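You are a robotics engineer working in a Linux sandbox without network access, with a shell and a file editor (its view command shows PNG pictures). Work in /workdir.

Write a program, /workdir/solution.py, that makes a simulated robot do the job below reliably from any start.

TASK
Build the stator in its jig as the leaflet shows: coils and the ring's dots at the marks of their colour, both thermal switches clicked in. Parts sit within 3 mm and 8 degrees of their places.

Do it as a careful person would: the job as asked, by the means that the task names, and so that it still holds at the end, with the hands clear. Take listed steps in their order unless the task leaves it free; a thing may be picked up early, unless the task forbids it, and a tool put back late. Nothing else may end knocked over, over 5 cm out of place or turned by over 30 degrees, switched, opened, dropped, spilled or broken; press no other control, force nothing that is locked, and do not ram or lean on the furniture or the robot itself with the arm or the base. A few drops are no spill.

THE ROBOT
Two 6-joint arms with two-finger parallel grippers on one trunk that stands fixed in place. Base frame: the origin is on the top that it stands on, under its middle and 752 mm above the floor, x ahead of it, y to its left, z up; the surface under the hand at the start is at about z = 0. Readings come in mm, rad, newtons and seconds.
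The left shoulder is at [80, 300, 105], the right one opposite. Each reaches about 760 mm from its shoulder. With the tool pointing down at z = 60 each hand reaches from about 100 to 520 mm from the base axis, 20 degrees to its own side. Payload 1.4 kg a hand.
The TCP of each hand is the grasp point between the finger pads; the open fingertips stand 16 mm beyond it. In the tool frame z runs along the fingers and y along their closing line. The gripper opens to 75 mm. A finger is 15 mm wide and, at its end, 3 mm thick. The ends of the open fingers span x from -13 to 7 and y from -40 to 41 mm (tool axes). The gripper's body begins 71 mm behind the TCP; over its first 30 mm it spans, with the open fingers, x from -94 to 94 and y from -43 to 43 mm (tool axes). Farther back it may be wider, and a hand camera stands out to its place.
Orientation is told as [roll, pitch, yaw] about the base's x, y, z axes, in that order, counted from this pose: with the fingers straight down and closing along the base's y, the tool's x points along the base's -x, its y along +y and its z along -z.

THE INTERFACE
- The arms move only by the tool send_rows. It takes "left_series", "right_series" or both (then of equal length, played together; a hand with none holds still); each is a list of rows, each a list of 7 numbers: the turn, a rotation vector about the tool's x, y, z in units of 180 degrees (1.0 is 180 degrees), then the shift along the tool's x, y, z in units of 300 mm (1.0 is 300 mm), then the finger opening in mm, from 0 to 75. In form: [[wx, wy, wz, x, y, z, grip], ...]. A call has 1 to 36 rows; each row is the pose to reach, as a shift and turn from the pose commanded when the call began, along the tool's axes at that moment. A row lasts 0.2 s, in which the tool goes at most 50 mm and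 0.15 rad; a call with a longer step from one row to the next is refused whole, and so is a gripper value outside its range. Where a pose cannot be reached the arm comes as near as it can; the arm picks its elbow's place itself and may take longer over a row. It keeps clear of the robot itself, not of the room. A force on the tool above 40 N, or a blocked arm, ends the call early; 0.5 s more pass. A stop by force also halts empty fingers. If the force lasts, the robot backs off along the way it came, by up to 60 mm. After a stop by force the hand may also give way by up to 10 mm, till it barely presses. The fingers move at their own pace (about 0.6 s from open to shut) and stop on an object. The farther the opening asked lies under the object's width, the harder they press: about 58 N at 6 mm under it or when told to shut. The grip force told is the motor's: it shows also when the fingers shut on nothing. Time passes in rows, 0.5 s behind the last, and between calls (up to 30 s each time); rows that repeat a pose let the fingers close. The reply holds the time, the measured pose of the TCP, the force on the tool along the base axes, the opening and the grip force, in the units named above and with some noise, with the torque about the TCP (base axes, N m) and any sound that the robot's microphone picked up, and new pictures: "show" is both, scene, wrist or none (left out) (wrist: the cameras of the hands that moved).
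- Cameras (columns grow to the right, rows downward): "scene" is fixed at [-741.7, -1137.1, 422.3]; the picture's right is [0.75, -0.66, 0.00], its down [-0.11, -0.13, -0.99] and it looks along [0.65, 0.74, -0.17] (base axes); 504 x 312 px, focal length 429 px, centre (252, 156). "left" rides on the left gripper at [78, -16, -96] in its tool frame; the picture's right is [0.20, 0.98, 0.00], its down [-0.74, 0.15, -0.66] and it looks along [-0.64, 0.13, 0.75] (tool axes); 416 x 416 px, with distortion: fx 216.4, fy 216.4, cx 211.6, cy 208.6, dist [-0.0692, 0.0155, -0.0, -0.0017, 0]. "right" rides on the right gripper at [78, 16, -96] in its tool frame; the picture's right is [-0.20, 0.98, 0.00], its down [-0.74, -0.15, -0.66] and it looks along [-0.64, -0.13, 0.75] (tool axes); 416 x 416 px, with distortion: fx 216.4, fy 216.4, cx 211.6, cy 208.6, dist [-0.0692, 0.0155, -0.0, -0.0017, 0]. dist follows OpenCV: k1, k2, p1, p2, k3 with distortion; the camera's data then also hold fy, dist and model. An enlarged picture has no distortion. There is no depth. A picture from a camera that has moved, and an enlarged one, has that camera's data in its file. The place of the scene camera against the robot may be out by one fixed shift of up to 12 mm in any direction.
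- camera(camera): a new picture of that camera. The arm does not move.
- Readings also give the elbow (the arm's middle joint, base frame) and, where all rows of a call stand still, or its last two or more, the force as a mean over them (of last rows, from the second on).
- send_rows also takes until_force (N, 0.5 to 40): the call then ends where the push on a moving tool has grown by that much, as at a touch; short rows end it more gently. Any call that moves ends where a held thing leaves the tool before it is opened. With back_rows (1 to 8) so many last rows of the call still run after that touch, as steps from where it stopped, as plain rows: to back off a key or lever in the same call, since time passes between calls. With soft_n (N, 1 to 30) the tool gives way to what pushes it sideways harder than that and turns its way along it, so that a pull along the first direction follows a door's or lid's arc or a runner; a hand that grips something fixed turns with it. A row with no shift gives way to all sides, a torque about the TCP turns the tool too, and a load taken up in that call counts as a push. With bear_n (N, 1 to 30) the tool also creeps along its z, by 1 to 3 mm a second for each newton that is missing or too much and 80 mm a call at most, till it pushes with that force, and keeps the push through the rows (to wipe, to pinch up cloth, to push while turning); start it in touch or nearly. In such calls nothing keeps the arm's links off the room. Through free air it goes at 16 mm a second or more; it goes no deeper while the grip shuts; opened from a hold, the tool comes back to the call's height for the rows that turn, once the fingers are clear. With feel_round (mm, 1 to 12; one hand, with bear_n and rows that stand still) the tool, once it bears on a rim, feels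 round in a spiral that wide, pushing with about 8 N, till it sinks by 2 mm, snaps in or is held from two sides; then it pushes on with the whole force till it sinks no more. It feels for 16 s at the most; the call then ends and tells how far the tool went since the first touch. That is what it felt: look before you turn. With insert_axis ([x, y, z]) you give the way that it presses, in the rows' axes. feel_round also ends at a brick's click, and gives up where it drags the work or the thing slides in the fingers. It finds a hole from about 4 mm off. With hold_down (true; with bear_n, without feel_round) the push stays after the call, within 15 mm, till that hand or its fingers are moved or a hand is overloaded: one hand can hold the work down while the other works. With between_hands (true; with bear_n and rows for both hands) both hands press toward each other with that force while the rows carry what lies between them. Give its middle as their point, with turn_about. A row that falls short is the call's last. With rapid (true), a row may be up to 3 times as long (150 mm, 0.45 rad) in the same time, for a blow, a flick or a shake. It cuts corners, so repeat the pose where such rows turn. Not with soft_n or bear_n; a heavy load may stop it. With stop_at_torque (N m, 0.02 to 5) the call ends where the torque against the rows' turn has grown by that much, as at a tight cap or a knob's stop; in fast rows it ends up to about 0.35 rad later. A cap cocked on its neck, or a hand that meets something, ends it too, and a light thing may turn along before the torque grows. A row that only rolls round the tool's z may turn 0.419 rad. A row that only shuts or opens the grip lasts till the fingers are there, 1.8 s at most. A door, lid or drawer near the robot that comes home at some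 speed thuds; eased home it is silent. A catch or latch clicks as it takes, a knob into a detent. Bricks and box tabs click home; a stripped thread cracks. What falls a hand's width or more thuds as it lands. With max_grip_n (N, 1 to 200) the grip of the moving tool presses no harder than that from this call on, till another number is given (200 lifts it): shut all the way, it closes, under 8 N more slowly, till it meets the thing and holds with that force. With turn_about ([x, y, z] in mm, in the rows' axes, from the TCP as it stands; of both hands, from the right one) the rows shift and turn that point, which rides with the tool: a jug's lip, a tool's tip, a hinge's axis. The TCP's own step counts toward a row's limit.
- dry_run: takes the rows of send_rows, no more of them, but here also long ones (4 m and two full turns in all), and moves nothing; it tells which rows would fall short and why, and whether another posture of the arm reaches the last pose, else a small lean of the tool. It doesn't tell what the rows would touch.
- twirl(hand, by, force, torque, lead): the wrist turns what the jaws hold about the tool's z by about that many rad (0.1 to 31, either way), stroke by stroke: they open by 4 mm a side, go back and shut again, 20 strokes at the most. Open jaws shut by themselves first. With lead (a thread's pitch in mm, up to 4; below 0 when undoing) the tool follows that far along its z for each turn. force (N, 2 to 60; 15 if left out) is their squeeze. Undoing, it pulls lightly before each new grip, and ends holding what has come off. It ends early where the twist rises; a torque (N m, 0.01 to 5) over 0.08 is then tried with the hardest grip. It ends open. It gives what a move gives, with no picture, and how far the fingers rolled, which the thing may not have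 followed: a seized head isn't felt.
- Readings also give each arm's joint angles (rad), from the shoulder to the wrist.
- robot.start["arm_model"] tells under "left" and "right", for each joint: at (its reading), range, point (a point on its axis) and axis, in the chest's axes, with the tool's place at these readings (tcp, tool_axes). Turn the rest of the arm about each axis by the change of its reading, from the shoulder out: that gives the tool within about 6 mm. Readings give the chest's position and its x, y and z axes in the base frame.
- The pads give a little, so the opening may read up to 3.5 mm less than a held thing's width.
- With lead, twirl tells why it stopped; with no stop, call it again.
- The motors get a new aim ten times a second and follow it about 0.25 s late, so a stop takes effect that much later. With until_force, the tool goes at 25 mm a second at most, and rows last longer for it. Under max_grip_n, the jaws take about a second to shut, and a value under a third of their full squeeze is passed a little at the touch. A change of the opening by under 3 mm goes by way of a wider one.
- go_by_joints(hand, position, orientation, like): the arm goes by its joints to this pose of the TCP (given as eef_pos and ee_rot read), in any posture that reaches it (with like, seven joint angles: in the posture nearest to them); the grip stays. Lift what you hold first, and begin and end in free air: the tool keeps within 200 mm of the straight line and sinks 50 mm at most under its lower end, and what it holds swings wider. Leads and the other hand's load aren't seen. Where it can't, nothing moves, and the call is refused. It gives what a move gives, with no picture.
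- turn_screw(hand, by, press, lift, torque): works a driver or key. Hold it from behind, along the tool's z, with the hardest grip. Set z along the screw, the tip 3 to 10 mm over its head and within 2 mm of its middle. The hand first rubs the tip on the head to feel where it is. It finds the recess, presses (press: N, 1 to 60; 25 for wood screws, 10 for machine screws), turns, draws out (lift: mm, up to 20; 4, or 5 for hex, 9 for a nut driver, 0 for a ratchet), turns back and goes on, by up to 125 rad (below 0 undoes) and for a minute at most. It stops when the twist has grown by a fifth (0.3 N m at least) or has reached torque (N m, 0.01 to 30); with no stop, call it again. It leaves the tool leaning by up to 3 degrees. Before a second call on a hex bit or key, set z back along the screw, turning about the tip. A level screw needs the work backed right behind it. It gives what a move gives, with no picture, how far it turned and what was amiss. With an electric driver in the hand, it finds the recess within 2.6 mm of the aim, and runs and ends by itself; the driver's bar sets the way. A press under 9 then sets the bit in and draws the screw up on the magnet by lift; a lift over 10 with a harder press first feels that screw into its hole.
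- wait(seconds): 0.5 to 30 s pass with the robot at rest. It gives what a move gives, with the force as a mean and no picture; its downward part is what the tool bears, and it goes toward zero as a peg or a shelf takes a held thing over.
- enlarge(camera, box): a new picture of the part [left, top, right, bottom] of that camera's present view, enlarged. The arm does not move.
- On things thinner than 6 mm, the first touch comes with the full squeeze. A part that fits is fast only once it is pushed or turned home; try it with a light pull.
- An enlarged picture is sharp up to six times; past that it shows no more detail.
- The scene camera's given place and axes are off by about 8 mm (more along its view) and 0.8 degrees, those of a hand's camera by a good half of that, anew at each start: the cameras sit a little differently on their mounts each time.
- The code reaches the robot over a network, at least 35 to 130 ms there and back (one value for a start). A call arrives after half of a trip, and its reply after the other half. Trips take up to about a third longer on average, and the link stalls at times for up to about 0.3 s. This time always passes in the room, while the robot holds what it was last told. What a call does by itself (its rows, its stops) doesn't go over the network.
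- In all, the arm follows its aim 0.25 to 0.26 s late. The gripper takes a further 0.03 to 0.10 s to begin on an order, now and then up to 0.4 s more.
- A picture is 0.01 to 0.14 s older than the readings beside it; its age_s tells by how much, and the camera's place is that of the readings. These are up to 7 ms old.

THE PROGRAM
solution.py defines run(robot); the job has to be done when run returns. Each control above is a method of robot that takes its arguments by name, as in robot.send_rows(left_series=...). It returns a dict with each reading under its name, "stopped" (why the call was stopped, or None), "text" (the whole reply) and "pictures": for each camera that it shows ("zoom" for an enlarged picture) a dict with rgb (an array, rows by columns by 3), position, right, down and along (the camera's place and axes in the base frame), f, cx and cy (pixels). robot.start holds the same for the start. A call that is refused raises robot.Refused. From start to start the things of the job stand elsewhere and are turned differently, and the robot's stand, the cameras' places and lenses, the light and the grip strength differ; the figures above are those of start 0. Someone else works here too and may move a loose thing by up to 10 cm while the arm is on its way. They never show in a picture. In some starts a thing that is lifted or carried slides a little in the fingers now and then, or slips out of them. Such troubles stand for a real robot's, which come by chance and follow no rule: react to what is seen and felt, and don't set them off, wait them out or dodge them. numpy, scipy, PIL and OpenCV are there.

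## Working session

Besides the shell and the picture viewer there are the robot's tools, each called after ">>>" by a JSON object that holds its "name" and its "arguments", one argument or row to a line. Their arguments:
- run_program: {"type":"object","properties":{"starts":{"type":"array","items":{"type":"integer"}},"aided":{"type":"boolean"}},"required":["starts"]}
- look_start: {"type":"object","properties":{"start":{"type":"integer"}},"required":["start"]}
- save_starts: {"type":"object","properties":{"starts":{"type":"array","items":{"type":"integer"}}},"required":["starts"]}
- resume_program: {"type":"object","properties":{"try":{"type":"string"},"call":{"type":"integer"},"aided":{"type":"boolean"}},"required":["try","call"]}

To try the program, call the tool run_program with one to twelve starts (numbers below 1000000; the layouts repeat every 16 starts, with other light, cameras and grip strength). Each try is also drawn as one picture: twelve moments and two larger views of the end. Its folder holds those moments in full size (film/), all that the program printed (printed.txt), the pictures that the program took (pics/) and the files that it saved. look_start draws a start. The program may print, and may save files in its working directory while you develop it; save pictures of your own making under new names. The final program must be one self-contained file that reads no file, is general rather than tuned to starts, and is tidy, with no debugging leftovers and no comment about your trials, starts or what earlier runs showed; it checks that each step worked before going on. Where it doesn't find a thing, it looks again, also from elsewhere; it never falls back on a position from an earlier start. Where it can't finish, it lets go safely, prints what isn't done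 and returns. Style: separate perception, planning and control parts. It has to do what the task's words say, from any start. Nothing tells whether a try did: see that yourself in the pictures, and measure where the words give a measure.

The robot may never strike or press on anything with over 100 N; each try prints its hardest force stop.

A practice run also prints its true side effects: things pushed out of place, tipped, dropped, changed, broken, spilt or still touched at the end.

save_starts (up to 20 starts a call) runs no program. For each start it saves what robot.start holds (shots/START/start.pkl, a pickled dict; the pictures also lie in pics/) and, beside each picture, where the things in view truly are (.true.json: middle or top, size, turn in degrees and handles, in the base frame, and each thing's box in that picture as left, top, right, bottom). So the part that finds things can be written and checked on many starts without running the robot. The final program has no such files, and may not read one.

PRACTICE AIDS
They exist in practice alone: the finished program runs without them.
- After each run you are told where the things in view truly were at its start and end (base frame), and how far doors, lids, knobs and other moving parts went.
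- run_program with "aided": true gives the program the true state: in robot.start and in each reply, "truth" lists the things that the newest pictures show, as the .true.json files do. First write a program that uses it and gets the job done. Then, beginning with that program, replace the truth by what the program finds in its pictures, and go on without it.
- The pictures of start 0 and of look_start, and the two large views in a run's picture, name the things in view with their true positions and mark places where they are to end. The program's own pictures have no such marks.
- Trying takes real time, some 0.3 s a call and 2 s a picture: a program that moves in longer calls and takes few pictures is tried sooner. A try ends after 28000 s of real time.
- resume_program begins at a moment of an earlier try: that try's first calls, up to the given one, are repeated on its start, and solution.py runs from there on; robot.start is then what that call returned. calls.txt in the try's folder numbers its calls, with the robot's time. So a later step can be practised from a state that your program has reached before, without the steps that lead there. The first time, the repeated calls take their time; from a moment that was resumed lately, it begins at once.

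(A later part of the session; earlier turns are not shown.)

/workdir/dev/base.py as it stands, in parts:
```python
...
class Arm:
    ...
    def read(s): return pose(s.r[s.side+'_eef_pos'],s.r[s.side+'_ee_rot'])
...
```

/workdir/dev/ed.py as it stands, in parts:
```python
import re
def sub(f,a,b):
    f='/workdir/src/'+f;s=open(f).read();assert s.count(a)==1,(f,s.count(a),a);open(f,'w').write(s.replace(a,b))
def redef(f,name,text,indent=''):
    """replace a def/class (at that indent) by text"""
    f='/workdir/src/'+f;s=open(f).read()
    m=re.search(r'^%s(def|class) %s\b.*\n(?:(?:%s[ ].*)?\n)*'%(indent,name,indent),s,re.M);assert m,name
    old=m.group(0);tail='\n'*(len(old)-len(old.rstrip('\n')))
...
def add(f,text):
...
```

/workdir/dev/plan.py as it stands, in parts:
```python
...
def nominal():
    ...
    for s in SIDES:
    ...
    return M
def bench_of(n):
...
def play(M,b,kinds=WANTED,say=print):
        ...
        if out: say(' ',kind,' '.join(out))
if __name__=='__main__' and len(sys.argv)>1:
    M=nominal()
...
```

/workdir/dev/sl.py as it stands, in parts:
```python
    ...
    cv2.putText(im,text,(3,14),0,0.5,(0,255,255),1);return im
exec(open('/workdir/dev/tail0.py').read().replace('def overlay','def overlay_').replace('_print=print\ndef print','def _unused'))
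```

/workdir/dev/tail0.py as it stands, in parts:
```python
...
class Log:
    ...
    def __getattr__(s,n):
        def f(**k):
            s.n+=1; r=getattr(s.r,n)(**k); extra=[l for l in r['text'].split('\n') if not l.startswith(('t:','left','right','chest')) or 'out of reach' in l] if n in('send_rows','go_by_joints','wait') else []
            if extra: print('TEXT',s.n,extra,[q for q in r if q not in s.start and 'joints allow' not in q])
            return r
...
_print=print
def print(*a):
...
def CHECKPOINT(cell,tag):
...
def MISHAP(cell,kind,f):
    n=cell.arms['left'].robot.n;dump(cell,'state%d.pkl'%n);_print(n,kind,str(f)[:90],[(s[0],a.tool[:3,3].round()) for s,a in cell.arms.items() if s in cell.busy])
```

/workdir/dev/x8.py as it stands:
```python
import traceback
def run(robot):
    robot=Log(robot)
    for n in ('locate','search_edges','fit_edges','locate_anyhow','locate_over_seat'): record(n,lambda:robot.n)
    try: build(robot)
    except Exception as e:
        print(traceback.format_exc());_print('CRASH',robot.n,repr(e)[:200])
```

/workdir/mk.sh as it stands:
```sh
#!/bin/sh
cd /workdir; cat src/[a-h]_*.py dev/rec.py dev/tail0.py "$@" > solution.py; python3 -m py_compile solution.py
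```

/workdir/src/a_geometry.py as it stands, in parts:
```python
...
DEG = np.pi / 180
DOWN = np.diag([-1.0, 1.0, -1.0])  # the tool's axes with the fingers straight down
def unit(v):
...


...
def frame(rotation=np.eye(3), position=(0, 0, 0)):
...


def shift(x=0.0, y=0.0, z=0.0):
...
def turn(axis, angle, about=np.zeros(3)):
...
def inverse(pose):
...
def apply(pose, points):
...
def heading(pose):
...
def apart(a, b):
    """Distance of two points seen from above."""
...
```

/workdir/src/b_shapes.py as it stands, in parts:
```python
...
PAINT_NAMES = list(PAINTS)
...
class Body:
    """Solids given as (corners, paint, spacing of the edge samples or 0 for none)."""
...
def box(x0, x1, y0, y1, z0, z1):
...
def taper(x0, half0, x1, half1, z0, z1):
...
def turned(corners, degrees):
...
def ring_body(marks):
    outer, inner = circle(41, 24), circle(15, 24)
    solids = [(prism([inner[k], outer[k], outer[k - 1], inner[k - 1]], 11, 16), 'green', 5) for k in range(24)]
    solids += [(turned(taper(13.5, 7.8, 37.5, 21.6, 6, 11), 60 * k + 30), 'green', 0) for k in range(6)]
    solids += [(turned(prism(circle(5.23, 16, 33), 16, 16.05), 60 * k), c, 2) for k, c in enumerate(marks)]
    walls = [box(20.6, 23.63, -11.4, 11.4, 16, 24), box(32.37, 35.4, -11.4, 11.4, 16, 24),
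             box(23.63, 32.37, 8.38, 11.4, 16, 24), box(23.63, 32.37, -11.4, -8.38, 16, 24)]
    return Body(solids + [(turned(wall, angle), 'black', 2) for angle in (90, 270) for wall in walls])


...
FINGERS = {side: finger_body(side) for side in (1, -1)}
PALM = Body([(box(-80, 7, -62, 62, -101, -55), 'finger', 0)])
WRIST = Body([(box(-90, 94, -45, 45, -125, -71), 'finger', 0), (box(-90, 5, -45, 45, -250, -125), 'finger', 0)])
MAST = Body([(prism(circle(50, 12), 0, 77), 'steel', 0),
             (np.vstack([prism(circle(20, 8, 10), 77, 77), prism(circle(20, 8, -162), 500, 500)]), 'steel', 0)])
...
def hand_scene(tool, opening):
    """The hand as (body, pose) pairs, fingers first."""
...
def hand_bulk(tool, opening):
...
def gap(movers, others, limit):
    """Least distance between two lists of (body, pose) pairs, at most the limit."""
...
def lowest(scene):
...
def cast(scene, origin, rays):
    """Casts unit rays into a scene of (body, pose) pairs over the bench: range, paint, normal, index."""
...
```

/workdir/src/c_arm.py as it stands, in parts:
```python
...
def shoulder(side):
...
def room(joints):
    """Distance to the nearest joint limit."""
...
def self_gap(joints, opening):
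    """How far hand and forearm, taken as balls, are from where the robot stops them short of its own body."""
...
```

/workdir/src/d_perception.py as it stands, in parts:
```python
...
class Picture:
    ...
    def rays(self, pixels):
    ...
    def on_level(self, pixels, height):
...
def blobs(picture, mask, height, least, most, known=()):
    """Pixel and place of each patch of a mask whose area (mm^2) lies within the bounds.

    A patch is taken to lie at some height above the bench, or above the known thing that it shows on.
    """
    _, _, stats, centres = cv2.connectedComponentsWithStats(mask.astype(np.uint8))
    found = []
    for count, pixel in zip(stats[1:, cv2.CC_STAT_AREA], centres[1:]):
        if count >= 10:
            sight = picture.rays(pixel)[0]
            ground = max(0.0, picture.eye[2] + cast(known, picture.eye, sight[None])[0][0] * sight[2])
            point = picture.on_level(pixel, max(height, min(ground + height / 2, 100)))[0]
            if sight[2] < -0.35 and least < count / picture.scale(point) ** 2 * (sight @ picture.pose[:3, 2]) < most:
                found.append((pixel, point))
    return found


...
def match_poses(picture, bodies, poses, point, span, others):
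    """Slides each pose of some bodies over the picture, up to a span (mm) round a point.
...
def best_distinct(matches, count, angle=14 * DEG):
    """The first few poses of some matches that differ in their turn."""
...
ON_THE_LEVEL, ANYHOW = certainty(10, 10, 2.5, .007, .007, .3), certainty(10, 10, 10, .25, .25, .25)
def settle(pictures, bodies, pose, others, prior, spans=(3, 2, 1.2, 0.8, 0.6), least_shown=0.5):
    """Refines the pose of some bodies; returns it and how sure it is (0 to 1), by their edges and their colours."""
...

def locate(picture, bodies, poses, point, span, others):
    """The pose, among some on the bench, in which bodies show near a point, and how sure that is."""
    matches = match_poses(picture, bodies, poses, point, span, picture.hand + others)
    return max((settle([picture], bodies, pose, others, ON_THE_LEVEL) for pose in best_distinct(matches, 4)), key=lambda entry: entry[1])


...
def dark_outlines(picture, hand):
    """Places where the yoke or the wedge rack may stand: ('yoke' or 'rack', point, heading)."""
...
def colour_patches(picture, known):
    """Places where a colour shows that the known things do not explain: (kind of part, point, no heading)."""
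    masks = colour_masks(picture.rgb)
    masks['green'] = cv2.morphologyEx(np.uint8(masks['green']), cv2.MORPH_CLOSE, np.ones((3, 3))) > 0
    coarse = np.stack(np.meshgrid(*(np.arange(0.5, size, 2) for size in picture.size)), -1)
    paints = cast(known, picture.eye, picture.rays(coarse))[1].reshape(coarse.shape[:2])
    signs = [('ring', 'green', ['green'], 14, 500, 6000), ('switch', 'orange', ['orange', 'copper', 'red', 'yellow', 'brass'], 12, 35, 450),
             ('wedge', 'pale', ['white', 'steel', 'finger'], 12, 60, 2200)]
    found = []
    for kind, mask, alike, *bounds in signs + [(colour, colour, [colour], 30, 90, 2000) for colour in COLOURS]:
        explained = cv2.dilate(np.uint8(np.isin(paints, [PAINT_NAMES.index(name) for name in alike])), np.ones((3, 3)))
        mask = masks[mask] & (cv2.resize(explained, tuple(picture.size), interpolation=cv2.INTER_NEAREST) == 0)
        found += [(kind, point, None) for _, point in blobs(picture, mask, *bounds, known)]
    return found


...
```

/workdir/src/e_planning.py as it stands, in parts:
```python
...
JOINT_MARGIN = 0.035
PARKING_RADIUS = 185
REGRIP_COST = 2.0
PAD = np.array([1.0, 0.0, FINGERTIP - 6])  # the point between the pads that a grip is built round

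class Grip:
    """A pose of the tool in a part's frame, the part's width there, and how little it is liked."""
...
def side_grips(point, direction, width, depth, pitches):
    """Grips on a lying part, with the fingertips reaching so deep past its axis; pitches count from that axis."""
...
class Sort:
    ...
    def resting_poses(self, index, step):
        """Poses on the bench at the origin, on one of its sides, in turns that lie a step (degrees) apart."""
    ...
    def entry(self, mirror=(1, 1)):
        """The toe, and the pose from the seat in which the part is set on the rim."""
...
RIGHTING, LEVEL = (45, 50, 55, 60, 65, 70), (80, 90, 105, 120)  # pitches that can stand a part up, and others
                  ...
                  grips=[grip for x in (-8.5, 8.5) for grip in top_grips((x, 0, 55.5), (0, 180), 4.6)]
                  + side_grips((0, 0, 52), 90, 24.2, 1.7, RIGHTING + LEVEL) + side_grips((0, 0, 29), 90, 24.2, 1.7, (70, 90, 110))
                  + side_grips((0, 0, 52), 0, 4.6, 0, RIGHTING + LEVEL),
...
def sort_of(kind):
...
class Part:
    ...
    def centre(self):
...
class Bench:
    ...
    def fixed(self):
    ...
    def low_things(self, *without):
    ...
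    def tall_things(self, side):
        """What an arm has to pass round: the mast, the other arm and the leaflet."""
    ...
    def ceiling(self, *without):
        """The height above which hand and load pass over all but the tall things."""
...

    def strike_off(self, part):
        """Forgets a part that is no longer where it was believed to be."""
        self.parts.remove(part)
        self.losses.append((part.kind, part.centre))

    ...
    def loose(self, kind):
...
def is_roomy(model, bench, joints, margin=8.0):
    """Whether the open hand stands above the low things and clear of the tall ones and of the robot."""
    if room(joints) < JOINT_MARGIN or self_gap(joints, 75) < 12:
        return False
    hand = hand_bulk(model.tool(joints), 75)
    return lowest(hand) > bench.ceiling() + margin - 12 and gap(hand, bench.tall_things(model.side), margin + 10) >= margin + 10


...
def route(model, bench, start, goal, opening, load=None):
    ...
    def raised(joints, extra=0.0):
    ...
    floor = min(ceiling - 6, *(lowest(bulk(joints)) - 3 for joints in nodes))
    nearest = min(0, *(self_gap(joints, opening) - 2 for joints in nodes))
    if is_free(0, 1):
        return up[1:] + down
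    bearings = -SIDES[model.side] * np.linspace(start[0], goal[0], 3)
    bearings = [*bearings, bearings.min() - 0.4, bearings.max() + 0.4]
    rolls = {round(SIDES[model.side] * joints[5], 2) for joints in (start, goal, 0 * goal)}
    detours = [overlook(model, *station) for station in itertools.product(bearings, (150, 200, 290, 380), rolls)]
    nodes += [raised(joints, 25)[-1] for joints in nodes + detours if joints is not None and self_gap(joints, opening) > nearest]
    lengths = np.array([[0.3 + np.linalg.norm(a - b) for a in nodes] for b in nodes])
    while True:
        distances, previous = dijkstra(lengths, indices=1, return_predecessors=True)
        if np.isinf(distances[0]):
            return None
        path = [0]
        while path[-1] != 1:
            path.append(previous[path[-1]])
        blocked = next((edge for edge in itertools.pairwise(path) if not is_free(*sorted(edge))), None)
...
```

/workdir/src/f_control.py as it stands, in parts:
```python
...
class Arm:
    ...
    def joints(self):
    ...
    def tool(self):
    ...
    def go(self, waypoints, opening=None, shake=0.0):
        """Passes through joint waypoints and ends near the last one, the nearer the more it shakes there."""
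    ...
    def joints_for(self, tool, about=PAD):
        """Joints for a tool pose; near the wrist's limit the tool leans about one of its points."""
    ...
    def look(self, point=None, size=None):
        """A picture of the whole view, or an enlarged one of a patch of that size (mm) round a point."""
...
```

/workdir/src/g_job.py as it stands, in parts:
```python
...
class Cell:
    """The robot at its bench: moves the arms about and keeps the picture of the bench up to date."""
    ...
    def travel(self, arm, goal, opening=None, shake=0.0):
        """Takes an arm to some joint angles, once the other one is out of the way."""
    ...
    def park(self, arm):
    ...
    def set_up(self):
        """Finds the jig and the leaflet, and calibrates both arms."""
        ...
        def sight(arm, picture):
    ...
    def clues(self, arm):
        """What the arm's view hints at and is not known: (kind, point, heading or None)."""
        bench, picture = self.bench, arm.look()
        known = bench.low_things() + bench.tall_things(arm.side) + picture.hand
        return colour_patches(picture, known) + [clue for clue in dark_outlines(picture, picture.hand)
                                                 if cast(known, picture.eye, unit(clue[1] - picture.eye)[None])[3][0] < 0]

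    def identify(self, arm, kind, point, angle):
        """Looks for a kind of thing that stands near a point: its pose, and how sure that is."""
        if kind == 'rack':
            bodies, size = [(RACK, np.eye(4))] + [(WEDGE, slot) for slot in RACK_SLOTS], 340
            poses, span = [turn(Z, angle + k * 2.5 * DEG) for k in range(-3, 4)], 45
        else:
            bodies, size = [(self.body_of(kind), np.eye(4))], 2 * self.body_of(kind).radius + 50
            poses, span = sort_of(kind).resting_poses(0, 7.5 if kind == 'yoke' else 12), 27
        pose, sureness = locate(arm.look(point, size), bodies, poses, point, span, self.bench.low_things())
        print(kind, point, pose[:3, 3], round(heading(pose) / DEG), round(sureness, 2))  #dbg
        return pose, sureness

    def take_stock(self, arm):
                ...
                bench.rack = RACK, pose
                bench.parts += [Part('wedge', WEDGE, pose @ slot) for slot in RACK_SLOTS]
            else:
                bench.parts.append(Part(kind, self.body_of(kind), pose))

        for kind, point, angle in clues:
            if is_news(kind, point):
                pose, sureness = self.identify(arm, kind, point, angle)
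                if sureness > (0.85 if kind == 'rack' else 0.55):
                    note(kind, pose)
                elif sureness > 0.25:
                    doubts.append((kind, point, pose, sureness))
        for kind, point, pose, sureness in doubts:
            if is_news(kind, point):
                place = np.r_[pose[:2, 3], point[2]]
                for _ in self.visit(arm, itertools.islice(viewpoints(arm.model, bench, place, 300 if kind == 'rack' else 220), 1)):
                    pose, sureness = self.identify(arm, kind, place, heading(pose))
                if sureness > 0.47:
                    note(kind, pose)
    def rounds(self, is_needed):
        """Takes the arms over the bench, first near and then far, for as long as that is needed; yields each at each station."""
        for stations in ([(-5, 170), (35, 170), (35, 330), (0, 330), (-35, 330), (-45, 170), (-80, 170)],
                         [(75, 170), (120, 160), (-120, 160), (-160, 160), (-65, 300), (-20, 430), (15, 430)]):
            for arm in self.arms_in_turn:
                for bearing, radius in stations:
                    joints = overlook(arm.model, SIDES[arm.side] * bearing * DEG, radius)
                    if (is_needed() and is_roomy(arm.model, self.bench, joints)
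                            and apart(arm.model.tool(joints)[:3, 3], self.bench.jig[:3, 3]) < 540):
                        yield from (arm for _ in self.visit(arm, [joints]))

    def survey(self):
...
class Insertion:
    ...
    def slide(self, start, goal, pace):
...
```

View /workdir/pics/m.png

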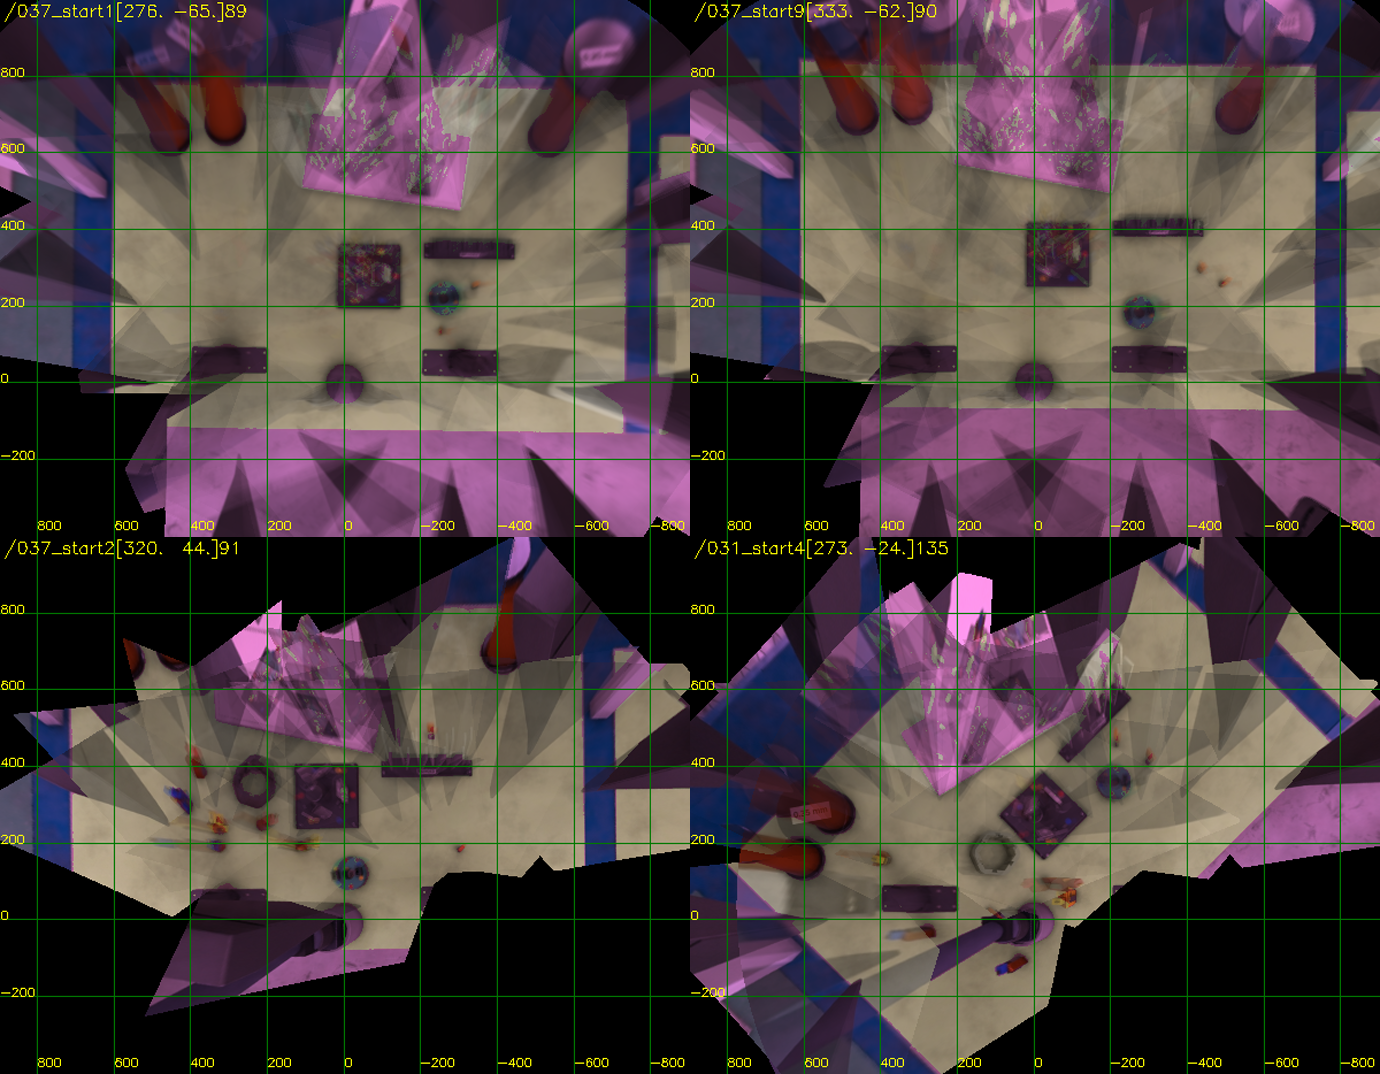

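```bash
cd /workdir && cat > dev/do.py <<'E'
exec(open('/workdir/dev/ed.py').read())
sub('b_shapes.py',"""    solids += [(turned(taper(13.5, 7.8, 37.5, 21.6, 6, 11), 60 * k + 30), 'green', 0) for k in range(6)]
""","""    solids += [(turned(piece, 60 * k + 30), 'green', 0) for k in range(6)
               for piece in (taper(13.5, 7.8, 37.5, 21.6, 6, 11), taper(13.5, 7.8, 16, 9.2, 0, 6))]
""")
sub('d_perception.py',"""            ground = max(0.0, picture.eye[2] + cast(known, picture.eye, sight[None])[0][0] * sight[2])
            point = picture.on_level(pixel, max(height, min(ground + height / 2, 100)))[0]
""","""            ground = picture.eye[2] + cast(known, picture.eye, sight[None])[0][0] * sight[2]
            point = picture.on_level(pixel, max(height, ground + height / 2 if ground < 90 else 0))[0]
""")
sub('d_perception.py',"""def locate(picture, bodies, poses, point, span, others):
    \"\"\"The pose, among some on the bench, in which bodies show near a point, and how sure that is.\"\"\"
    matches = match_poses(picture, bodies, poses, point, span, picture.hand + others)
    return max((settle([picture], bodies, pose, others, ON_THE_LEVEL) for pose in best_distinct(matches, 4)), key=lambda entry: entry[1])
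""","""def locate(picture, bodies, poses, point, span, others, least_shown=0.5):
    \"\"\"The pose, among some on the bench, in which bodies show near a point, and how sure that is.\"\"\"
    poses = best_distinct(match_poses(picture, bodies, poses, point, span, picture.hand + others), 4)
    return max((settle([picture], bodies, pose, others, ON_THE_LEVEL, least_shown=least_shown) for pose in poses), key=lambda entry: entry[1])
""")
sub('g_job.py',"""            poses, span = [turn(Z, angle + k * 2.5 * DEG) for k in range(-3, 4)], 45
""","""            poses, span, shown = [turn(Z, angle + k * 2.5 * DEG) for k in range(-3, 4)], 55, 1.0
""")
sub('g_job.py',"""            poses, span = sort_of(kind).resting_poses(0, 7.5 if kind == 'yoke' else 12), 27
        pose, sureness = locate(arm.look(point, size), bodies, poses, point, span, self.bench.low_things())
""","""            poses, span, shown = sort_of(kind).resting_poses(0, 7.5 if kind == 'yoke' else 12), 27, 0.5
        pose, sureness = locate(arm.look(point, size), bodies, poses, point, span, self.bench.low_things(), shown)
""")
sub('g_job.py',"if sureness > (0.85 if kind == 'rack' else 0.55):","if sureness > (0.88 if kind == 'rack' else 0.55):")
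sub('g_job.py',"elif sureness > 0.25:","elif sureness > 0.2:")
sub('g_job.py',"""        return colour_patches(picture, known) + [clue for clue in dark_outlines(picture, picture.hand)
                                                 if cast(known, picture.eye, unit(clue[1] - picture.eye)[None])[3][0] < 0]
""","""        outlines = [clue for clue in dark_outlines(picture, picture.hand) if cast(known, picture.eye, unit(clue[1] - picture.eye)[None])[3][0] < 0]
        return [clue for clue in colour_patches(picture, known) + outlines if apart(clue[1], bench.jig[:3, 3]) < WORK_RADIUS]
""")
sub('g_job.py',"""                    if (is_needed() and is_roomy(arm.model, self.bench, joints)
                            and apart(arm.model.tool(joints)[:3, 3], self.bench.jig[:3, 3]) < 540):
""","""                    if is_needed() and is_roomy(arm.model, self.bench, joints):
""")
sub('e_planning.py',"""PARKING_RADIUS = 185
""","""PARKING_RADIUS = 185
WORK_RADIUS = 570  # round the jig; nothing is looked for farther out
""")
sub('e_planning.py',"""    def strike_off(self, part):""","""    def is_in_bounds(self, hand):
        \"\"\"Whether a hand stays over the work area, and high up at its border, where other things stand.\"\"\"
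        if self.jig is None:
            return True
        out = np.hypot(*apply(inverse(self.jig), np.vstack([apply(pose, body.corners) for body, pose in hand]))[:, :2].T).max()
        return out < WORK_RADIUS + (80 if lowest(hand) > 112 else -80)

    def strike_off(self, part):""")
sub('e_planning.py',"""    return lowest(hand) > bench.ceiling() + margin - 12 and gap(hand, bench.tall_things(model.side), margin + 10) >= margin + 10
""","""    return (lowest(hand) > bench.ceiling() + margin - 12 and bench.is_in_bounds(hand)
            and gap(hand, bench.tall_things(model.side), margin + 10) >= margin + 10)
""")
sub('e_planning.py',"""    nodes += [raised(joints, 25)[-1] for joints in nodes + detours if joints is not None and self_gap(joints, opening) > nearest]
""","""    detours = [joints for joints in detours if joints is not None and bench.is_in_bounds(hand_bulk(model.tool(joints), opening))]
    nodes += [raised(joints, 25)[-1] for joints in nodes + detours if self_gap(joints, opening) > nearest]
""")
E
python3 dev/do.py; python3 - <<'E'
s=open('/workdir/dev/tail0.py').read()
s=s.replace("('t:','left','right','chest'))","('t:','left','right','chest','hardest','stops so'))")
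s=s.replace("if s in cell.busy])\n","if s in cell.busy])\n    global _BAD;_BAD=_BAD+1 if 'nowhere' in str(f) or 'no way' in str(f) else _BAD\n    if _BAD>2: raise SystemError('dev abort')\n_BAD=0\n")
open('/workdir/dev/tail0.py','w').write(s)
E
tail -5 dev/tail0.py; cat > dev/t.py <<'E'
exec(open('/workdir/dev/plan.py').read().replace("__name__=='__main__'","False"))
for n in range(16):
    b=bench_of(n);print(n,b.jig[:2,3].round(),round(heading(b.jig)/DEG),len(b.parts),sorted(round(apart(p.centre,b.jig[:3,3])) for p in b.parts)[-3:])
E
python3 dev/t.py; (timeout 550 python3 dev/plan.py "[5,6,7,10,11]" & timeout 550 python3 dev/plan.py "[12,13,15,8,14]"; wait)
```

```text
def MISHAP(cell,kind,f):
    n=cell.arms['left'].robot.n;dump(cell,'state%d.pkl'%n);_print(n,kind,str(f)[:90],[(s[0],a.tool[:3,3].round()) for s,a in cell.arms.items() if s in cell.busy])
    global _BAD;_BAD=_BAD+1 if 'nowhere' in str(f) or 'no way' in str(f) else _BAD
    if _BAD>2: raise SystemError('dev abort')
_BAD=0
0 [327.  38.] 90 15 [324, 356, 394]
1 [277. -62.] 90 15 [356, 357, 393]
2 [327.  38.] 90 15 [333, 356, 364]
3 [327. -12.] 90 16 [320, 336, 356]
4 [275. -25.] 135 16 [381, 420, 426]
5 [327.  88.] 90 15 [357, 390, 458]
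6 [327. -62.] 90 15 [356, 379, 448]
7 [327.  38.] 90 14 [356, 373, 506]
8 [327. -62.] 90 15 [356, 371, 474]
9 [327. -62.] 90 16 [389, 424, 430]
10 [327.  38.] 90 14 [374, 388, 442]
11 [327.  38.] 90 15 [356, 414, 462]
12 [327. -62.] 90 14 [386, 431, 461]
13 [327.  38.] 90 15 [356, 416, 453]
14 [ 416. -166.] 135 15 [331, 356, 360]
15 [327.  38.] 90 15 [356, 371, 371]
5 yoke l0.4[0,0] | red l0.7[0,0] l0.7[0,0] | yellow l1.0[0,0] l2.3[20,20] | blue l0.7[0,0] l2.2[10,10] | wedge r1.9[0,0] r2.7[10,10] r3.0[20,20] r3.0[20,20] r3.3[20,20] r3.9[20,20]
12 yoke l0.7[0,0] | red l1.9[20,20] | yellow l1.1[10,10] l2.1[20,20] | blue l2.4[10,10] l3.1[20,20] | wedge r1.1[0,0] r1.2[0,0] r1.5[0,0] r1.8[10,10] r2.6[10,10] r2.6[10,10] | ring r0.7[0,0] | switch r0.9[0,0]
6 yoke l0.7[0,0] | red r0.8[0,0] r1.3[10,10] | yellow l2.0[20,20] l2.2[10,10] | blue l2.4[10,10] l3.2[20,20] | wedge r1.1[0,0](4s) r1.2[0,0] r1.5[0,0] r1.8[10,10] r2.6[10,10] r2.6[10,10] | ring r0.7[0,0] | switch r0.9[0,0]
13 yoke l0.5[0,0] | red l0.7[0,0] | yellow l1.2[10,10] r1.5[0,0] | blue l0.7[0,0] l0.7[0,0] | wedge r1.3[0,0](4s) r2.3[10,10] r2.3[10,10] r2.6[10,10] r2.7[10,10] r2.9[20,20] | ring l1.0[0,0] | switch r1.5[10,10] r>9.1[20,20] l2.1[20,20]
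7 yoke l0.5[0,0] | red l1.1[0,0] l1.7[0,0] | yellow l1.3[10,10] l2.1[10,10] | blue l0.7[0,0] l0.8[0,0] | wedge r1.3[0,0](4s) r2.3[10,10] r2.3[10,10] r2.6[10,10] r2.7[10,10] r2.9[20,20] | ring l1.2[10,10]
15 yoke l0.5[0,0] | red l0.7[0,0] l1.1[0,0] | yellow l1.1[10,10] r1.4[0,0] | blue l1.6[10,10] l4.1[10,10] | wedge r1.3[0,0](4s) r2.3[10,10] r2.3[10,10] r2.6[10,10] r2.7[10,10] r2.9[20,20]
8 yoke l0.7[0,0] | red r1.0[0,0] l1.9[20,20] | yellow r1.5[10,10] l2.2[10,10] | blue l2.3[10,10] l3.1[20,20] | wedge r1.1[0,0](4s) r1.2[0,0] r1.5[0,0] r1.8[10,10] r2.6[10,10] r2.6[10,10]
10 yoke l0.6[0,0] | red l1.0[0,0] l1.7[0,0] | yellow l1.7[0,0] l2.6[10,10] | blue l0.7[0,0] l>11.9[30,30](11s) l0.8[0,0] | wedge r1.3[0,0](4s) r2.3[10,10] r2.3[10,10] r2.6[10,10] r2.7[10,10] r2.9[20,20]
11 yoke l0.5[0,0] | red l1.6[10,10] l1.9[0,0] | yellow l1.2[10,10] l1.7[0,0] | blue l1.3[0,0] | wedge r1.3[0,0] r2.3[10,10] r2.3[10,10] r2.6[10,10] r2.7[10,10] r2.9[20,20] | ring l0.9[0,0] | switch r1.4[10,10] r2.2[20,20]
14 yoke r0.5[0,0] | red r1.3[0,0] r2.9[20,20] | yellow r1.2[10,10] | blue r1.1[0,0] r1.8[10,10] | wedge r4.9[30,30] r7.3[40,40](4s) r7.8[40,40] r15.0[50,50 L20](8s) r16.3[55,55 L20](9s) NONE[ 714. -361.] | ring r0.8[0,0] | switch r1.0[0,0] r1.6[0,0]
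```

```bash
cd /workdir && cat > dev/do.py <<'E'
exec(open('/workdir/dev/ed.py').read())
sub('d_perception.py',"""    coarse = np.stack(np.meshgrid(*(np.arange(0.5, size, 2) for size in picture.size)), -1)
    paints = cast(known, picture.eye, picture.rays(coarse))[1].reshape(coarse.shape[:2])
""","""    coarse = np.stack(np.meshgrid(*(np.arange(0.5, size, 2) for size in picture.size)), -1)
    paints = np.uint8(cast(known, picture.eye, picture.rays(coarse))[1].reshape(coarse.shape[:2]))
    paints = cv2.resize(paints, tuple(picture.size), interpolation=cv2.INTER_NEAREST)
    masks['pale'] &= cv2.blur(np.float32(masks['bench'] | (paints > 0)), (41, 41)) > 0.4  # the floor is pale too
""")
sub('d_perception.py',"""        explained = cv2.dilate(np.uint8(np.isin(paints, [PAINT_NAMES.index(name) for name in alike])), np.ones((3, 3)))
        mask = masks[mask] & (cv2.resize(explained, tuple(picture.size), interpolation=cv2.INTER_NEAREST) == 0)
        found += [(kind, point, None) for _, point in blobs(picture, mask, *bounds, known)]
""","""        explained = cv2.dilate(np.uint8(np.isin(paints, [PAINT_NAMES.index(name) for name in alike])), np.ones((5, 5)))
        found += [(kind, point, None) for _, point in blobs(picture, masks[mask] & (explained == 0), *bounds, known)]
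""")
sub('e_planning.py',"WORK_RADIUS = 570","WORK_RADIUS = 610")
sub('e_planning.py',"return out < WORK_RADIUS + (80 if lowest(hand) > 112 else -80)","return out < WORK_RADIUS + (40 if lowest(hand) > 112 else -120)")
E
python3 dev/do.py
cat > dev/x12.py <<'E'
import traceback
def run(robot):
    robot=Log(robot)
    try:
        cell=Cell(robot);cell.set_up();cell.survey();CHECKPOINT(cell,'survey')
        arm=cell.arms['right'];b=cell.bench
        for pitch,radius in ((0,300),(40,450),(50,450),(58,480),(66,500),(-30,250),(-45,220),(-55,220),(-65,220)):
            best=None
            for bearing in range(-60,40,5):
              for yaw in (0,) if pitch>=0 else (0,60,-60,90,-90,110,-110):
                for rr in (radius,radius+60,radius+120):
                    base=shift(*shoulder('right')[:2])@turn(Z,bearing*DEG)@shift(rr)@turn(Z,yaw*DEG)@turn(Y,-pitch*DEG)@frame(DOWN)
                    low=-lowest(hand_bulk(base,20))
                    js=[arm.model.joints(shift(z=low+z)@base) for z in (15,-40)]
                    if min(room(j) for j in js)>0.05 and min(self_gap(j,20) for j in js)>10 and b.is_in_bounds(hand_bulk(shift(z=300)@base,20)):
                        g=gap(hand_bulk(shift(z=low-20)@base,20),b.low_things()+b.tall_things('right'),40)-abs(yaw)/30
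                        if best is None or g>best[0]: best=g,base,low
            if not best or best[0]<15: _print(pitch,'no place');continue
            _,base,low=best
            cell.travel(arm,arm.joints_for(shift(z=low+8)@base),20,1.6);out=[]
            for z in np.arange(low+8,low-45,-4):
                arm.slide(shift(z=z)@base,shift(z=z-4)@base,4);t=arm.tool
                out.append((round(z-4),round(t[2,3],1),round(np.arccos(-t[2,2])/DEG,1)))
                if t[2,3]-(z-4)>4.5 or abs(out[-1][2]-abs(pitch))>2: break
            _print(pitch,'model low',round(low,1),'fingers',round(-lowest(hand_scene(base,20)[:2]),1),[tuple(map(float,o)) for o in out[-4:]])
            arm.go([arm.joints_for(shift(z=low+20)@base)])
        cell.park(arm)
    except Exception as e:
        print(traceback.format_exc());_print('CRASH',robot.n,repr(e)[:200])
E
./mk.sh dev/x12.py
```

```text
(no output)
```

>>> {"name": "run_program", "arguments": {
  "starts": [5]
}}

```text
start 5: the program ran to its end; ended at 362 s after 147 calls; force stops 0; side effects: none; picture: runs/038_start5/film.png
truly, at the start (base frame, mm): stator yoke middle [390.0, 284.0, 14.0], turned -16.0 degrees; red coil middle [107.0, 111.0, 32.0], turned 17.0 degrees; slot wedge middle [400.0, -80.0, 33.0], turned 0.0 degrees; yellow coil middle [498.0, 439.0, 32.0], turned -176.0 degrees; slot wedge middle [400.0, -116.0, 33.0], turned 0.0 degrees; blue coil middle [226.0, 406.0, 32.0], turned -142.0 degrees; slot wedge middle [400.0, -152.0, 33.0], turned 0.0 degrees; red coil middle [393.0, 439.0, 32.0], turned -107.0 degrees; slot wedge middle [400.0, -188.0, 33.0], turned 0.0 degrees; yellow coil middle [239.0, 301.0, 32.0], turned -15.0 degrees; slot wedge middle [400.0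, -224.0, 33.0], turned 0.0 degrees; blue coil middle [233.0, 536.0, 32.0], turned 28.0 degrees; slot wedge middle [400.0, -260.0, 33.0], turned 0.0 degrees; thermal switch middle [220.0, -115.0, 12.0], turned 137.0 degrees; thermal switch middle [334.0, -197.0, 12.0], turned 63.0 degrees; leaflet middle [624.0, 139.0, 133.0], turned -88.0 degrees
truly, at the end (base frame, mm): stator yoke middle [390.0, 284.0, 14.0], turned -16.0 degrees; red coil middle [107.0, 111.0, 32.0], turned 17.0 degrees; slot wedge middle [400.0, -80.0, 33.0], turned 0.0 degrees; yellow coil middle [498.0, 439.0, 32.0], turned -176.0 degrees; slot wedge middle [400.0, -116.0, 33.0], turned 0.0 degrees; blue coil middle [226.0, 406.0, 32.0], turned -142.0 degrees; slot wedge middle [400.0, -152.0, 33.0], turned 0.0 degrees; red coil middle [393.0, 439.0, 32.0], turned -107.0 degrees; slot wedge middle [400.0, -188.0, 33.0], turned 0.0 degrees; yellow coil middle [239.0, 301.0, 32.0], turned -15.0 degrees; slot wedge middle [400.0, -224.0, 33.0], turned 0.0 degrees; blue coil middle [233.0, 536.0, 32.0], turned 28.0 degrees; slot wedge middle [400.0, -260.0, 33.0], turned 0.0 degrees; link ring middle [208.0, -23.0, 12.0], turned -56.0 degrees; thermal switch middle [220.0, -115.0, 12.0], turned 137.0 degrees; thermal switch middle [334.0, -197.0, 12.0], turned 63.0 degrees
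0 model low 14.0 fingers 14.0 [(18.0, 18.5, 0.0), (14.0, 16.5, 0.2), (10.0, 16.1, 0.6)]
40 model low 15.1 fingers 15.1 [(19.0, 21.6, 40.1), (15.0, 18.5, 40.5), (11.0, 18.0, 40.9)]
50 model low 26.4 fingers 14.2 [(22.0, 23.3, 50.3), (18.0, 21.2, 50.4), (14.0, 18.2, 50.4), (10.0, 17.7, 51.0)]
58 model low 42.1 fingers 13.1 [(38.0, 40.4, 58.3), (34.0, 36.3, 58.3), (30.0, 30.9, 58.2), (26.0, 32.2, 58.6)]
66 model low 57.0 fingers 11.9 [(57.0, 58.0, 66.2), (53.0, 54.5, 66.2), (49.0, 52.1, 66.4), (45.0, 53.0, 66.9)]
-30 model low 14.4 fingers 14.4 [(18.0, 20.1, 29.7), (14.0, 18.7, 30.0), (10.0, 18.3, 30.0)]
-45 model low 17.7 fingers 13.2 [(22.0, 29.6, 45.0)]
-55 model low 34.0 fingers 21.3 [(38.0, 47.3, 55.5)]
-65 model low 51.6 fingers 35.2 [(56.0, 64.9, 66.0)]
```

```bash
cd /workdir && cat > dev/do.py <<'E'
exec(open('/workdir/dev/ed.py').read())
sub('b_shapes.py',"""PALM = Body([(box(-80, 7, -62, 62, -101, -55), 'finger', 0)])
WRIST = Body([(box(-90, 94, -45, 45, -125, -71), 'finger', 0), (box(-90, 5, -45, 45, -250, -125), 'finger', 0)])
""","""PALM = Body([(box(-93, 7, -62, 62, -101, -55), 'finger', 0)])
CAMERA_ARM = [(5, -150), (5, -110), (87, -84), (105, -112), (85, -142)]
WRIST = Body([(np.array([(x, y, z) for x, z in CAMERA_ARM for y in (-42, 42)], float), 'finger', 0),
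              (box(-90, 7, -45, 45, -250, -101), 'finger', 0)])
""")
E
python3 dev/do.py; cat > dev/t.py <<'E'
exec(open('/workdir/dev/plan.py').read().replace("__name__=='__main__'","False"))
M=nominal();b=bench_of(14)
play(M,b,['yoke','red','yellow','blue','wedge'])
b=bench_of(14);W=sorted(b.loose('wedge'),key=lambda p:p.centre[0]);b.parts=[W[-1]];p=W[-1];m=M['right']
for name,grips in (('thin',lambda a:[Grip(shift(x,0,55.5)@turn(Z,d*DEG)@turn(Y,-a*DEG)@frame(DOWN)@shift(*-PAD),4.6,0,0) for x in(-8.5,8.5) for d in (0,180)]),('across',lambda a:side_grips((0,0,54),90,24.2,1.7,[a]))):
  for a in range(50,72,2):
    for g in grips(a):
        t=p.pose@g.tool;js=[m.joints(shift(z=z)@t) for z in (0,16,30)]
        if js[0] is not None and room(js[0])>0: print(name,a,[j is not None and round(room(j),2) for j in js],js[0],round(gap(hand_bulk(t,g.width+10),b.fixed(),lowest(hand_bulk(t,g.width+10))),1))
E
python3 dev/t.py
```

```text
  yoke r0.5[0,0]
  red r1.3[0,0] r2.9[20,20]
  yellow r1.2[10,10]
  blue r1.1[0,0] r1.8[10,10]
  wedge r4.9[30,30] r7.3[40,40](4s) r7.8[40,40](4s) r15.0[50,50 L20](9s) r16.2[55,55 L20](9s) r17.5[60,60 L20](10s)
thin 68 [np.float64(0.56), np.float64(0.47), False] [-0.3   1.18  0.6   0.51  0.61 -0.62] 8.0
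thin 70 [np.float64(0.55), np.float64(0.55), np.float64(0.53)] [-0.31  1.14  0.7   0.4   0.58 -0.59] 2.8
thin 70 [np.float64(0.54), False, False] [-0.28  1.21  0.57  0.43  0.61 -0.56] 2.8
across 58 [np.float64(0.58), np.float64(0.47), False] [0.06 1.12 0.61 0.58 2.26 0.54] 14.7
across 60 [np.float64(0.69), np.float64(0.62), np.float64(0.53)] [0.06 1.08 0.73 0.48 2.28 0.52] 9.3
across 62 [np.float64(0.78), np.float64(0.72), np.float64(0.66)] [0.07 1.04 0.81 0.39 2.3  0.49] 3.9
across 64 [np.float64(0.78), np.float64(0.78), np.float64(0.75)] [0.07 1.02 0.89 0.3  2.32 0.47] -1.5
across 66 [np.float64(0.77), np.float64(0.77), np.float64(0.77)] [0.08 1.   0.96 0.21 2.34 0.45] -6.8
across 68 [np.float64(0.75), np.float64(0.75), np.float64(0.75)] [0.08 0.98 1.02 0.12 2.36 0.42] -10.7
across 70 [np.float64(0.73), np.float64(0.73), np.float64(0.73)] [0.09 0.97 1.07 0.04 2.38 0.39] -13.7
```

```bash
cd /workdir && cat > dev/do.py <<'E'
exec(open('/workdir/dev/ed.py').read())
sub('e_planning.py',"side_grips((0, 0, 52), 90, 24.2, 1.7, RIGHTING + LEVEL) + side_grips((0, 0, 29), 90, 24.2, 1.7, (70, 90, 110))",
"side_grips((0, 0, 54), 90, 24.2, 1.7, (58, 62) + RIGHTING + LEVEL) + side_grips((0, 0, 29), 90, 24.2, 1.7, (70, 90, 110))")
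E
python3 dev/do.py; ./mk.sh dev/x8.py
```

```text
(no output)
```

>>> {"name": "run_program", "arguments": {
  "starts": [14,4,10,13]
}}

```text
start 14: the program ran to its end; ended at 27 s after 25 calls; force stops 0; side effects: none; picture: runs/039_start14/film.png
truly, at the start (base frame, mm): stator yoke middle [341.0, -19.0, 14.0], turned -39.0 degrees; red coil middle [306.0, -192.0, 32.0], turned 160.0 degrees; slot wedge middle [587.0, -233.0, 33.0], turned 45.0 degrees; slot wedge middle [612.0, -259.0, 33.0], turned 45.0 degrees; blue coil middle [148.0, -121.0, 32.0], turned -46.0 degrees; slot wedge middle [638.0, -284.0, 33.0], turned 45.0 degrees; red coil middle [313.0, 148.0, 32.0], turned 155.0 degrees; slot wedge middle [663.0, -310.0, 33.0], turned 45.0 degrees; yellow coil middle [271.0, -132.0, 32.0], turned 117.0 degrees; slot wedge middle [689.0, -335.0, 33.0], turned 45.0 degrees; blue coil middle [58.0, -137.0, 32.0], turned 22.0 degrees; slot wedge middle [714.0, -361.0, 33.0], turned 45.0 degrees; link ring middle [425.0, -351.0, 12.0], turned -83.0 degrees; thermal switch middle [475.0, -440.0, 12.0], turned -148.0 degrees; thermal switch middle [389.0, -488.0, 12.0], turned 26.0 degrees; wire spool middle [424.0, 382.0, 50.0], turned -80.0 degrees
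truly, at the end (base frame, mm): stator yoke middle [341.0, -19.0, 14.0], turned -39.0 degrees; red coil middle [306.0, -192.0, 32.0], turned 160.0 degrees; slot wedge middle [587.0, -233.0, 33.0], turned 45.0 degrees; yellow coil middle [189.0, 120.0, 32.0], turned -3.0 degrees; slot wedge middle [612.0, -259.0, 33.0], turned 45.0 degrees; blue coil middle [148.0, -121.0, 32.0], turned -46.0 degrees; slot wedge middle [638.0, -284.0, 33.0], turned 45.0 degrees; red coil middle [313.0, 148.0, 32.0], turned 155.0 degrees; slot wedge middle [663.0, -310.0, 33.0], turned 45.0 degrees; yellow coil middle [271.0, -132.0, 32.0], turned 117.0 degrees; slot wedge middle [689.0, -335.0, 33.0], turned 45.0 degrees; blue coil middle [58.0, -137.0, 32.0], turned 22.0 degrees; slot wedge middle [714.0, -361.0, 33.0], turned 45.0 degrees; link ring middle [425.0, -351.0, 12.0], turned -83.0 degrees; thermal switch middle [475.0, -440.0, 12.0], turned -148.0 degrees; thermal switch middle [389.0, -488.0, 12.0], turned 26.0 degrees
CRASH 25 TypeError("can't multiply sequence by non-int of type 'numpy.bool'")

start 4: the program ran to its end; ended at 1717 s after 725 calls; force stops 0; side effects: none; picture: runs/039_start4/film.png
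truly, at the start (base frame, mm): stator yoke middle [173.0, 117.0, 14.0], turned -125.0 degrees; red coil middle [102.0, -30.0, 32.0], turned 123.0 degrees; slot wedge middle [445.0, -92.0, 33.0], turned 45.0 degrees; yellow coil middle [162.0, 386.0, 32.0], turned 71.0 degrees; slot wedge middle [471.0, -117.0, 33.0], turned 45.0 degrees; blue coil middle [-101.0, 35.0, 32.0], turned -171.0 degrees; slot wedge middle [496.0, -143.0, 33.0], turned 45.0 degrees; red coil middle [22.0, 114.0, 32.0], turned -44.0 degrees; slot wedge middle [522.0, -168.0, 33.0], turned 45.0 degrees; yellow coil middle [67.0, -99.0, 32.0], turned -92.0 degrees; slot wedge middle [547.0, -194.0, 33.0], turned 45.0 degrees; blue coil middle [-25.0, 269.0, 32.0], turned 154.0 degrees; slot wedge middle [573.0, -219.0, 33.0], turned 45.0 degrees; link ring middle [353.0, -207.0, 12.0], turned -8.0 degrees; thermal switch middle [462.0, -214.0, 12.0], turned -7.0 degrees; thermal switch middle [413.0, -294.0, 12.0], turned -149.0 degrees
truly, at the end (base frame, mm): stator yoke middle [276.0, -21.0, 31.0], turned 75.0 degrees; red coil middle [253.0, 2.0, 40.0], turned 136.0 degrees; slot wedge middle [298.0, 1.0, 37.0], turned 45.0 degrees; yellow coil middle [245.0, -29.0, 40.0], turned -164.0 degrees; slot wedge middle [306.0, -29.0, 37.0], turned -16.0 degrees; blue coil middle [268.0, -52.0, 40.0], turned -104.0 degrees; slot wedge middle [268.0, 9.0, 37.0], turned 105.0 degrees; red coil middle [299.0, -44.0, 40.0], turned -45.0 degrees; slot wedge middle [245.0, -13.0, 37.0], turned -14.0 degrees; yellow coil middle [307.0, -12.0, 40.0], turned 14.0 degrees; slot wedge middle [254.0, -43.0, 37.0], turned 44.0 degrees; blue coil middle [284.0, 10.0, 40.0], turned 76.0 degrees; slot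 wedge middle [285.0, -52.0, 37.0], turned 106.0 degrees; link ring middle [276.0, -21.0, 72.0], turned -45.0 degrees; thermal switch middle [296.0, -1.0, 88.0], turned -45.0 degrees; thermal switch middle [257.0, -41.0, 88.0], turned 136.0 degrees

start 10: the program ran to its end; ended at 631 s after 279 calls; force stops 0; side effects: none; picture: runs/039_start10/film.png
truly, at the start (base frame, mm): stator yoke middle [501.0, 339.0, 14.0], turned 88.0 degrees; red coil middle [282.0, 189.0, 32.0], turned -13.0 degrees; slot wedge middle [400.0, -130.0, 33.0], turned 0.0 degrees; yellow coil middle [504.0, 443.0, 32.0], turned -62.0 degrees; slot wedge middle [400.0, -166.0, 33.0], turned 0.0 degrees; blue coil middle [220.0, 411.0, 32.0], turned 115.0 degrees; slot wedge middle [400.0, -202.0, 33.0], turned 0.0 degrees; red coil middle [374.0, 340.0, 32.0], turned 16.0 degrees; slot wedge middle [400.0, -238.0, 33.0], turned 0.0 degrees; yellow coil middle [299.0, 266.0, 32.0], turned -123.0 degrees; slot wedge middle [400.0, -274.0, 33.0], turned 0.0 degrees; blue coil middle [140.0, 362.0, 32.0], turned -62.0 degrees; slot wedge middle [400.0, -310.0, 33.0], turned 0.0 degrees; thermal switch middle [307.0, -240.0, 12.0], turned -33.0 degrees; leaflet middle [573.0, 6.0, 133.0], turned -89.0 degrees; wire spool middle [700.0, -420.0, 50.0], turned -82.0 degrees
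truly, at the end (base frame, mm): stator yoke middle [330.0, 40.0, 31.0], turned 30.0 degrees; slot wedge middle [400.0, -130.0, 33.0], turned 0.0 degrees; slot wedge middle [400.0, -166.0, 33.0], turned 0.0 degrees; blue coil middle [302.0, 23.0, 40.0], turned -149.0 degrees; slot wedge middle [400.0, -202.0, 33.0], turned 0.0 degrees; red coil middle [330.0, 7.0, 40.0], turned -90.0 degrees; slot wedge middle [400.0, -238.0, 33.0], turned 0.0 degrees; slot wedge middle [400.0, -274.0, 33.0], turned 0.0 degrees; blue coil middle [140.0, 362.0, 32.0], turned -62.0 degrees; slot wedge middle [400.0, -310.0, 33.0], turned 0.0 degrees; thermal switch middle [307.0, -240.0, 12.0], turned -33.0 degrees; thermal switch middle [268.0, -316.0, 12.0], turned -130.0 degrees
267 blue there is no way to carry it [('l', array([307.,  24., 107.]))]
273 blue there is no way to carry it [('l', array([197., 366., 142.]))]
279 blue there is no way to carry it [('l', array([197., 366., 143.]))]
CRASH 279 SystemError('dev abort')

start 13: the program ran to its end; ended at 1480 s after 624 calls; force stops 0; side effects: none; picture: runs/039_start13/film.png
truly, at the start (base frame, mm): stator yoke middle [370.0, 185.0, 14.0], turned -173.0 degrees; slot wedge middle [400.0, -130.0, 33.0], turned 0.0 degrees; yellow coil middle [264.0, 388.0, 32.0], turned 107.0 degrees; slot wedge middle [400.0, -166.0, 33.0], turned 0.0 degrees; blue coil middle [302.0, 302.0, 32.0], turned -11.0 degrees; slot wedge middle [400.0, -202.0, 33.0], turned 0.0 degrees; red coil middle [368.0, 293.0, 32.0], turned 92.0 degrees; slot wedge middle [400.0, -238.0, 33.0], turned 0.0 degrees; yellow coil middle [77.0, 141.0, 32.0], turned -177.0 degrees; slot wedge middle [400.0, -274.0, 33.0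], turned 0.0 degrees; blue coil middle [272.0, 488.0, 32.0], turned -42.0 degrees; slot wedge middle [400.0, -310.0, 33.0], turned 0.0 degrees; link ring middle [174.0, -105.0, 12.0], turned -134.0 degrees; thermal switch middle [133.0, -252.0, 12.0], turned 5.0 degrees; thermal switch middle [485.0, -347.0, 12.0], turned -77.0 degrees; leaflet middle [612.0, 57.0, 133.0], turned -77.0 degrees
truly, at the end (base frame, mm): stator yoke middle [330.0, 40.0, 31.0], turned 150.0 degrees; red coil middle [330.0, 73.0, 40.0], turned 89.0 degrees; slot wedge middle [314.0, 13.0, 37.0], turned 60.0 degrees; yellow coil middle [358.0, 24.0, 40.0], turned -30.0 degrees; blue coil middle [358.0, 57.0, 40.0], turned 30.0 degrees; slot wedge middle [298.0, 40.0, 37.0], turned -179.0 degrees; red coil middle [330.0, 8.0, 40.0], turned -90.0 degrees; slot wedge middle [362.0, 40.0, 37.0], turned -1.0 degrees; yellow coil middle [302.0, 57.0, 40.0], turned 150.0 degrees; blue coil middle [302.0, 24.0, 40.0], turned -150.0 degrees; slot wedge middle [346.0, 13.0, 37.0], turned -59.0 degrees; link ring middle [329.0, 41.0, 72.0], turned -90.0 degrees; thermal switch middle [357.0, 41.0, 88.0], turned 90.0 degrees; thermal switch middle [301.0, 41.0, 88.0], turned 89.0 degrees
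185 red it is not where it was [('l', array([218., 179.,  90.]))]
```

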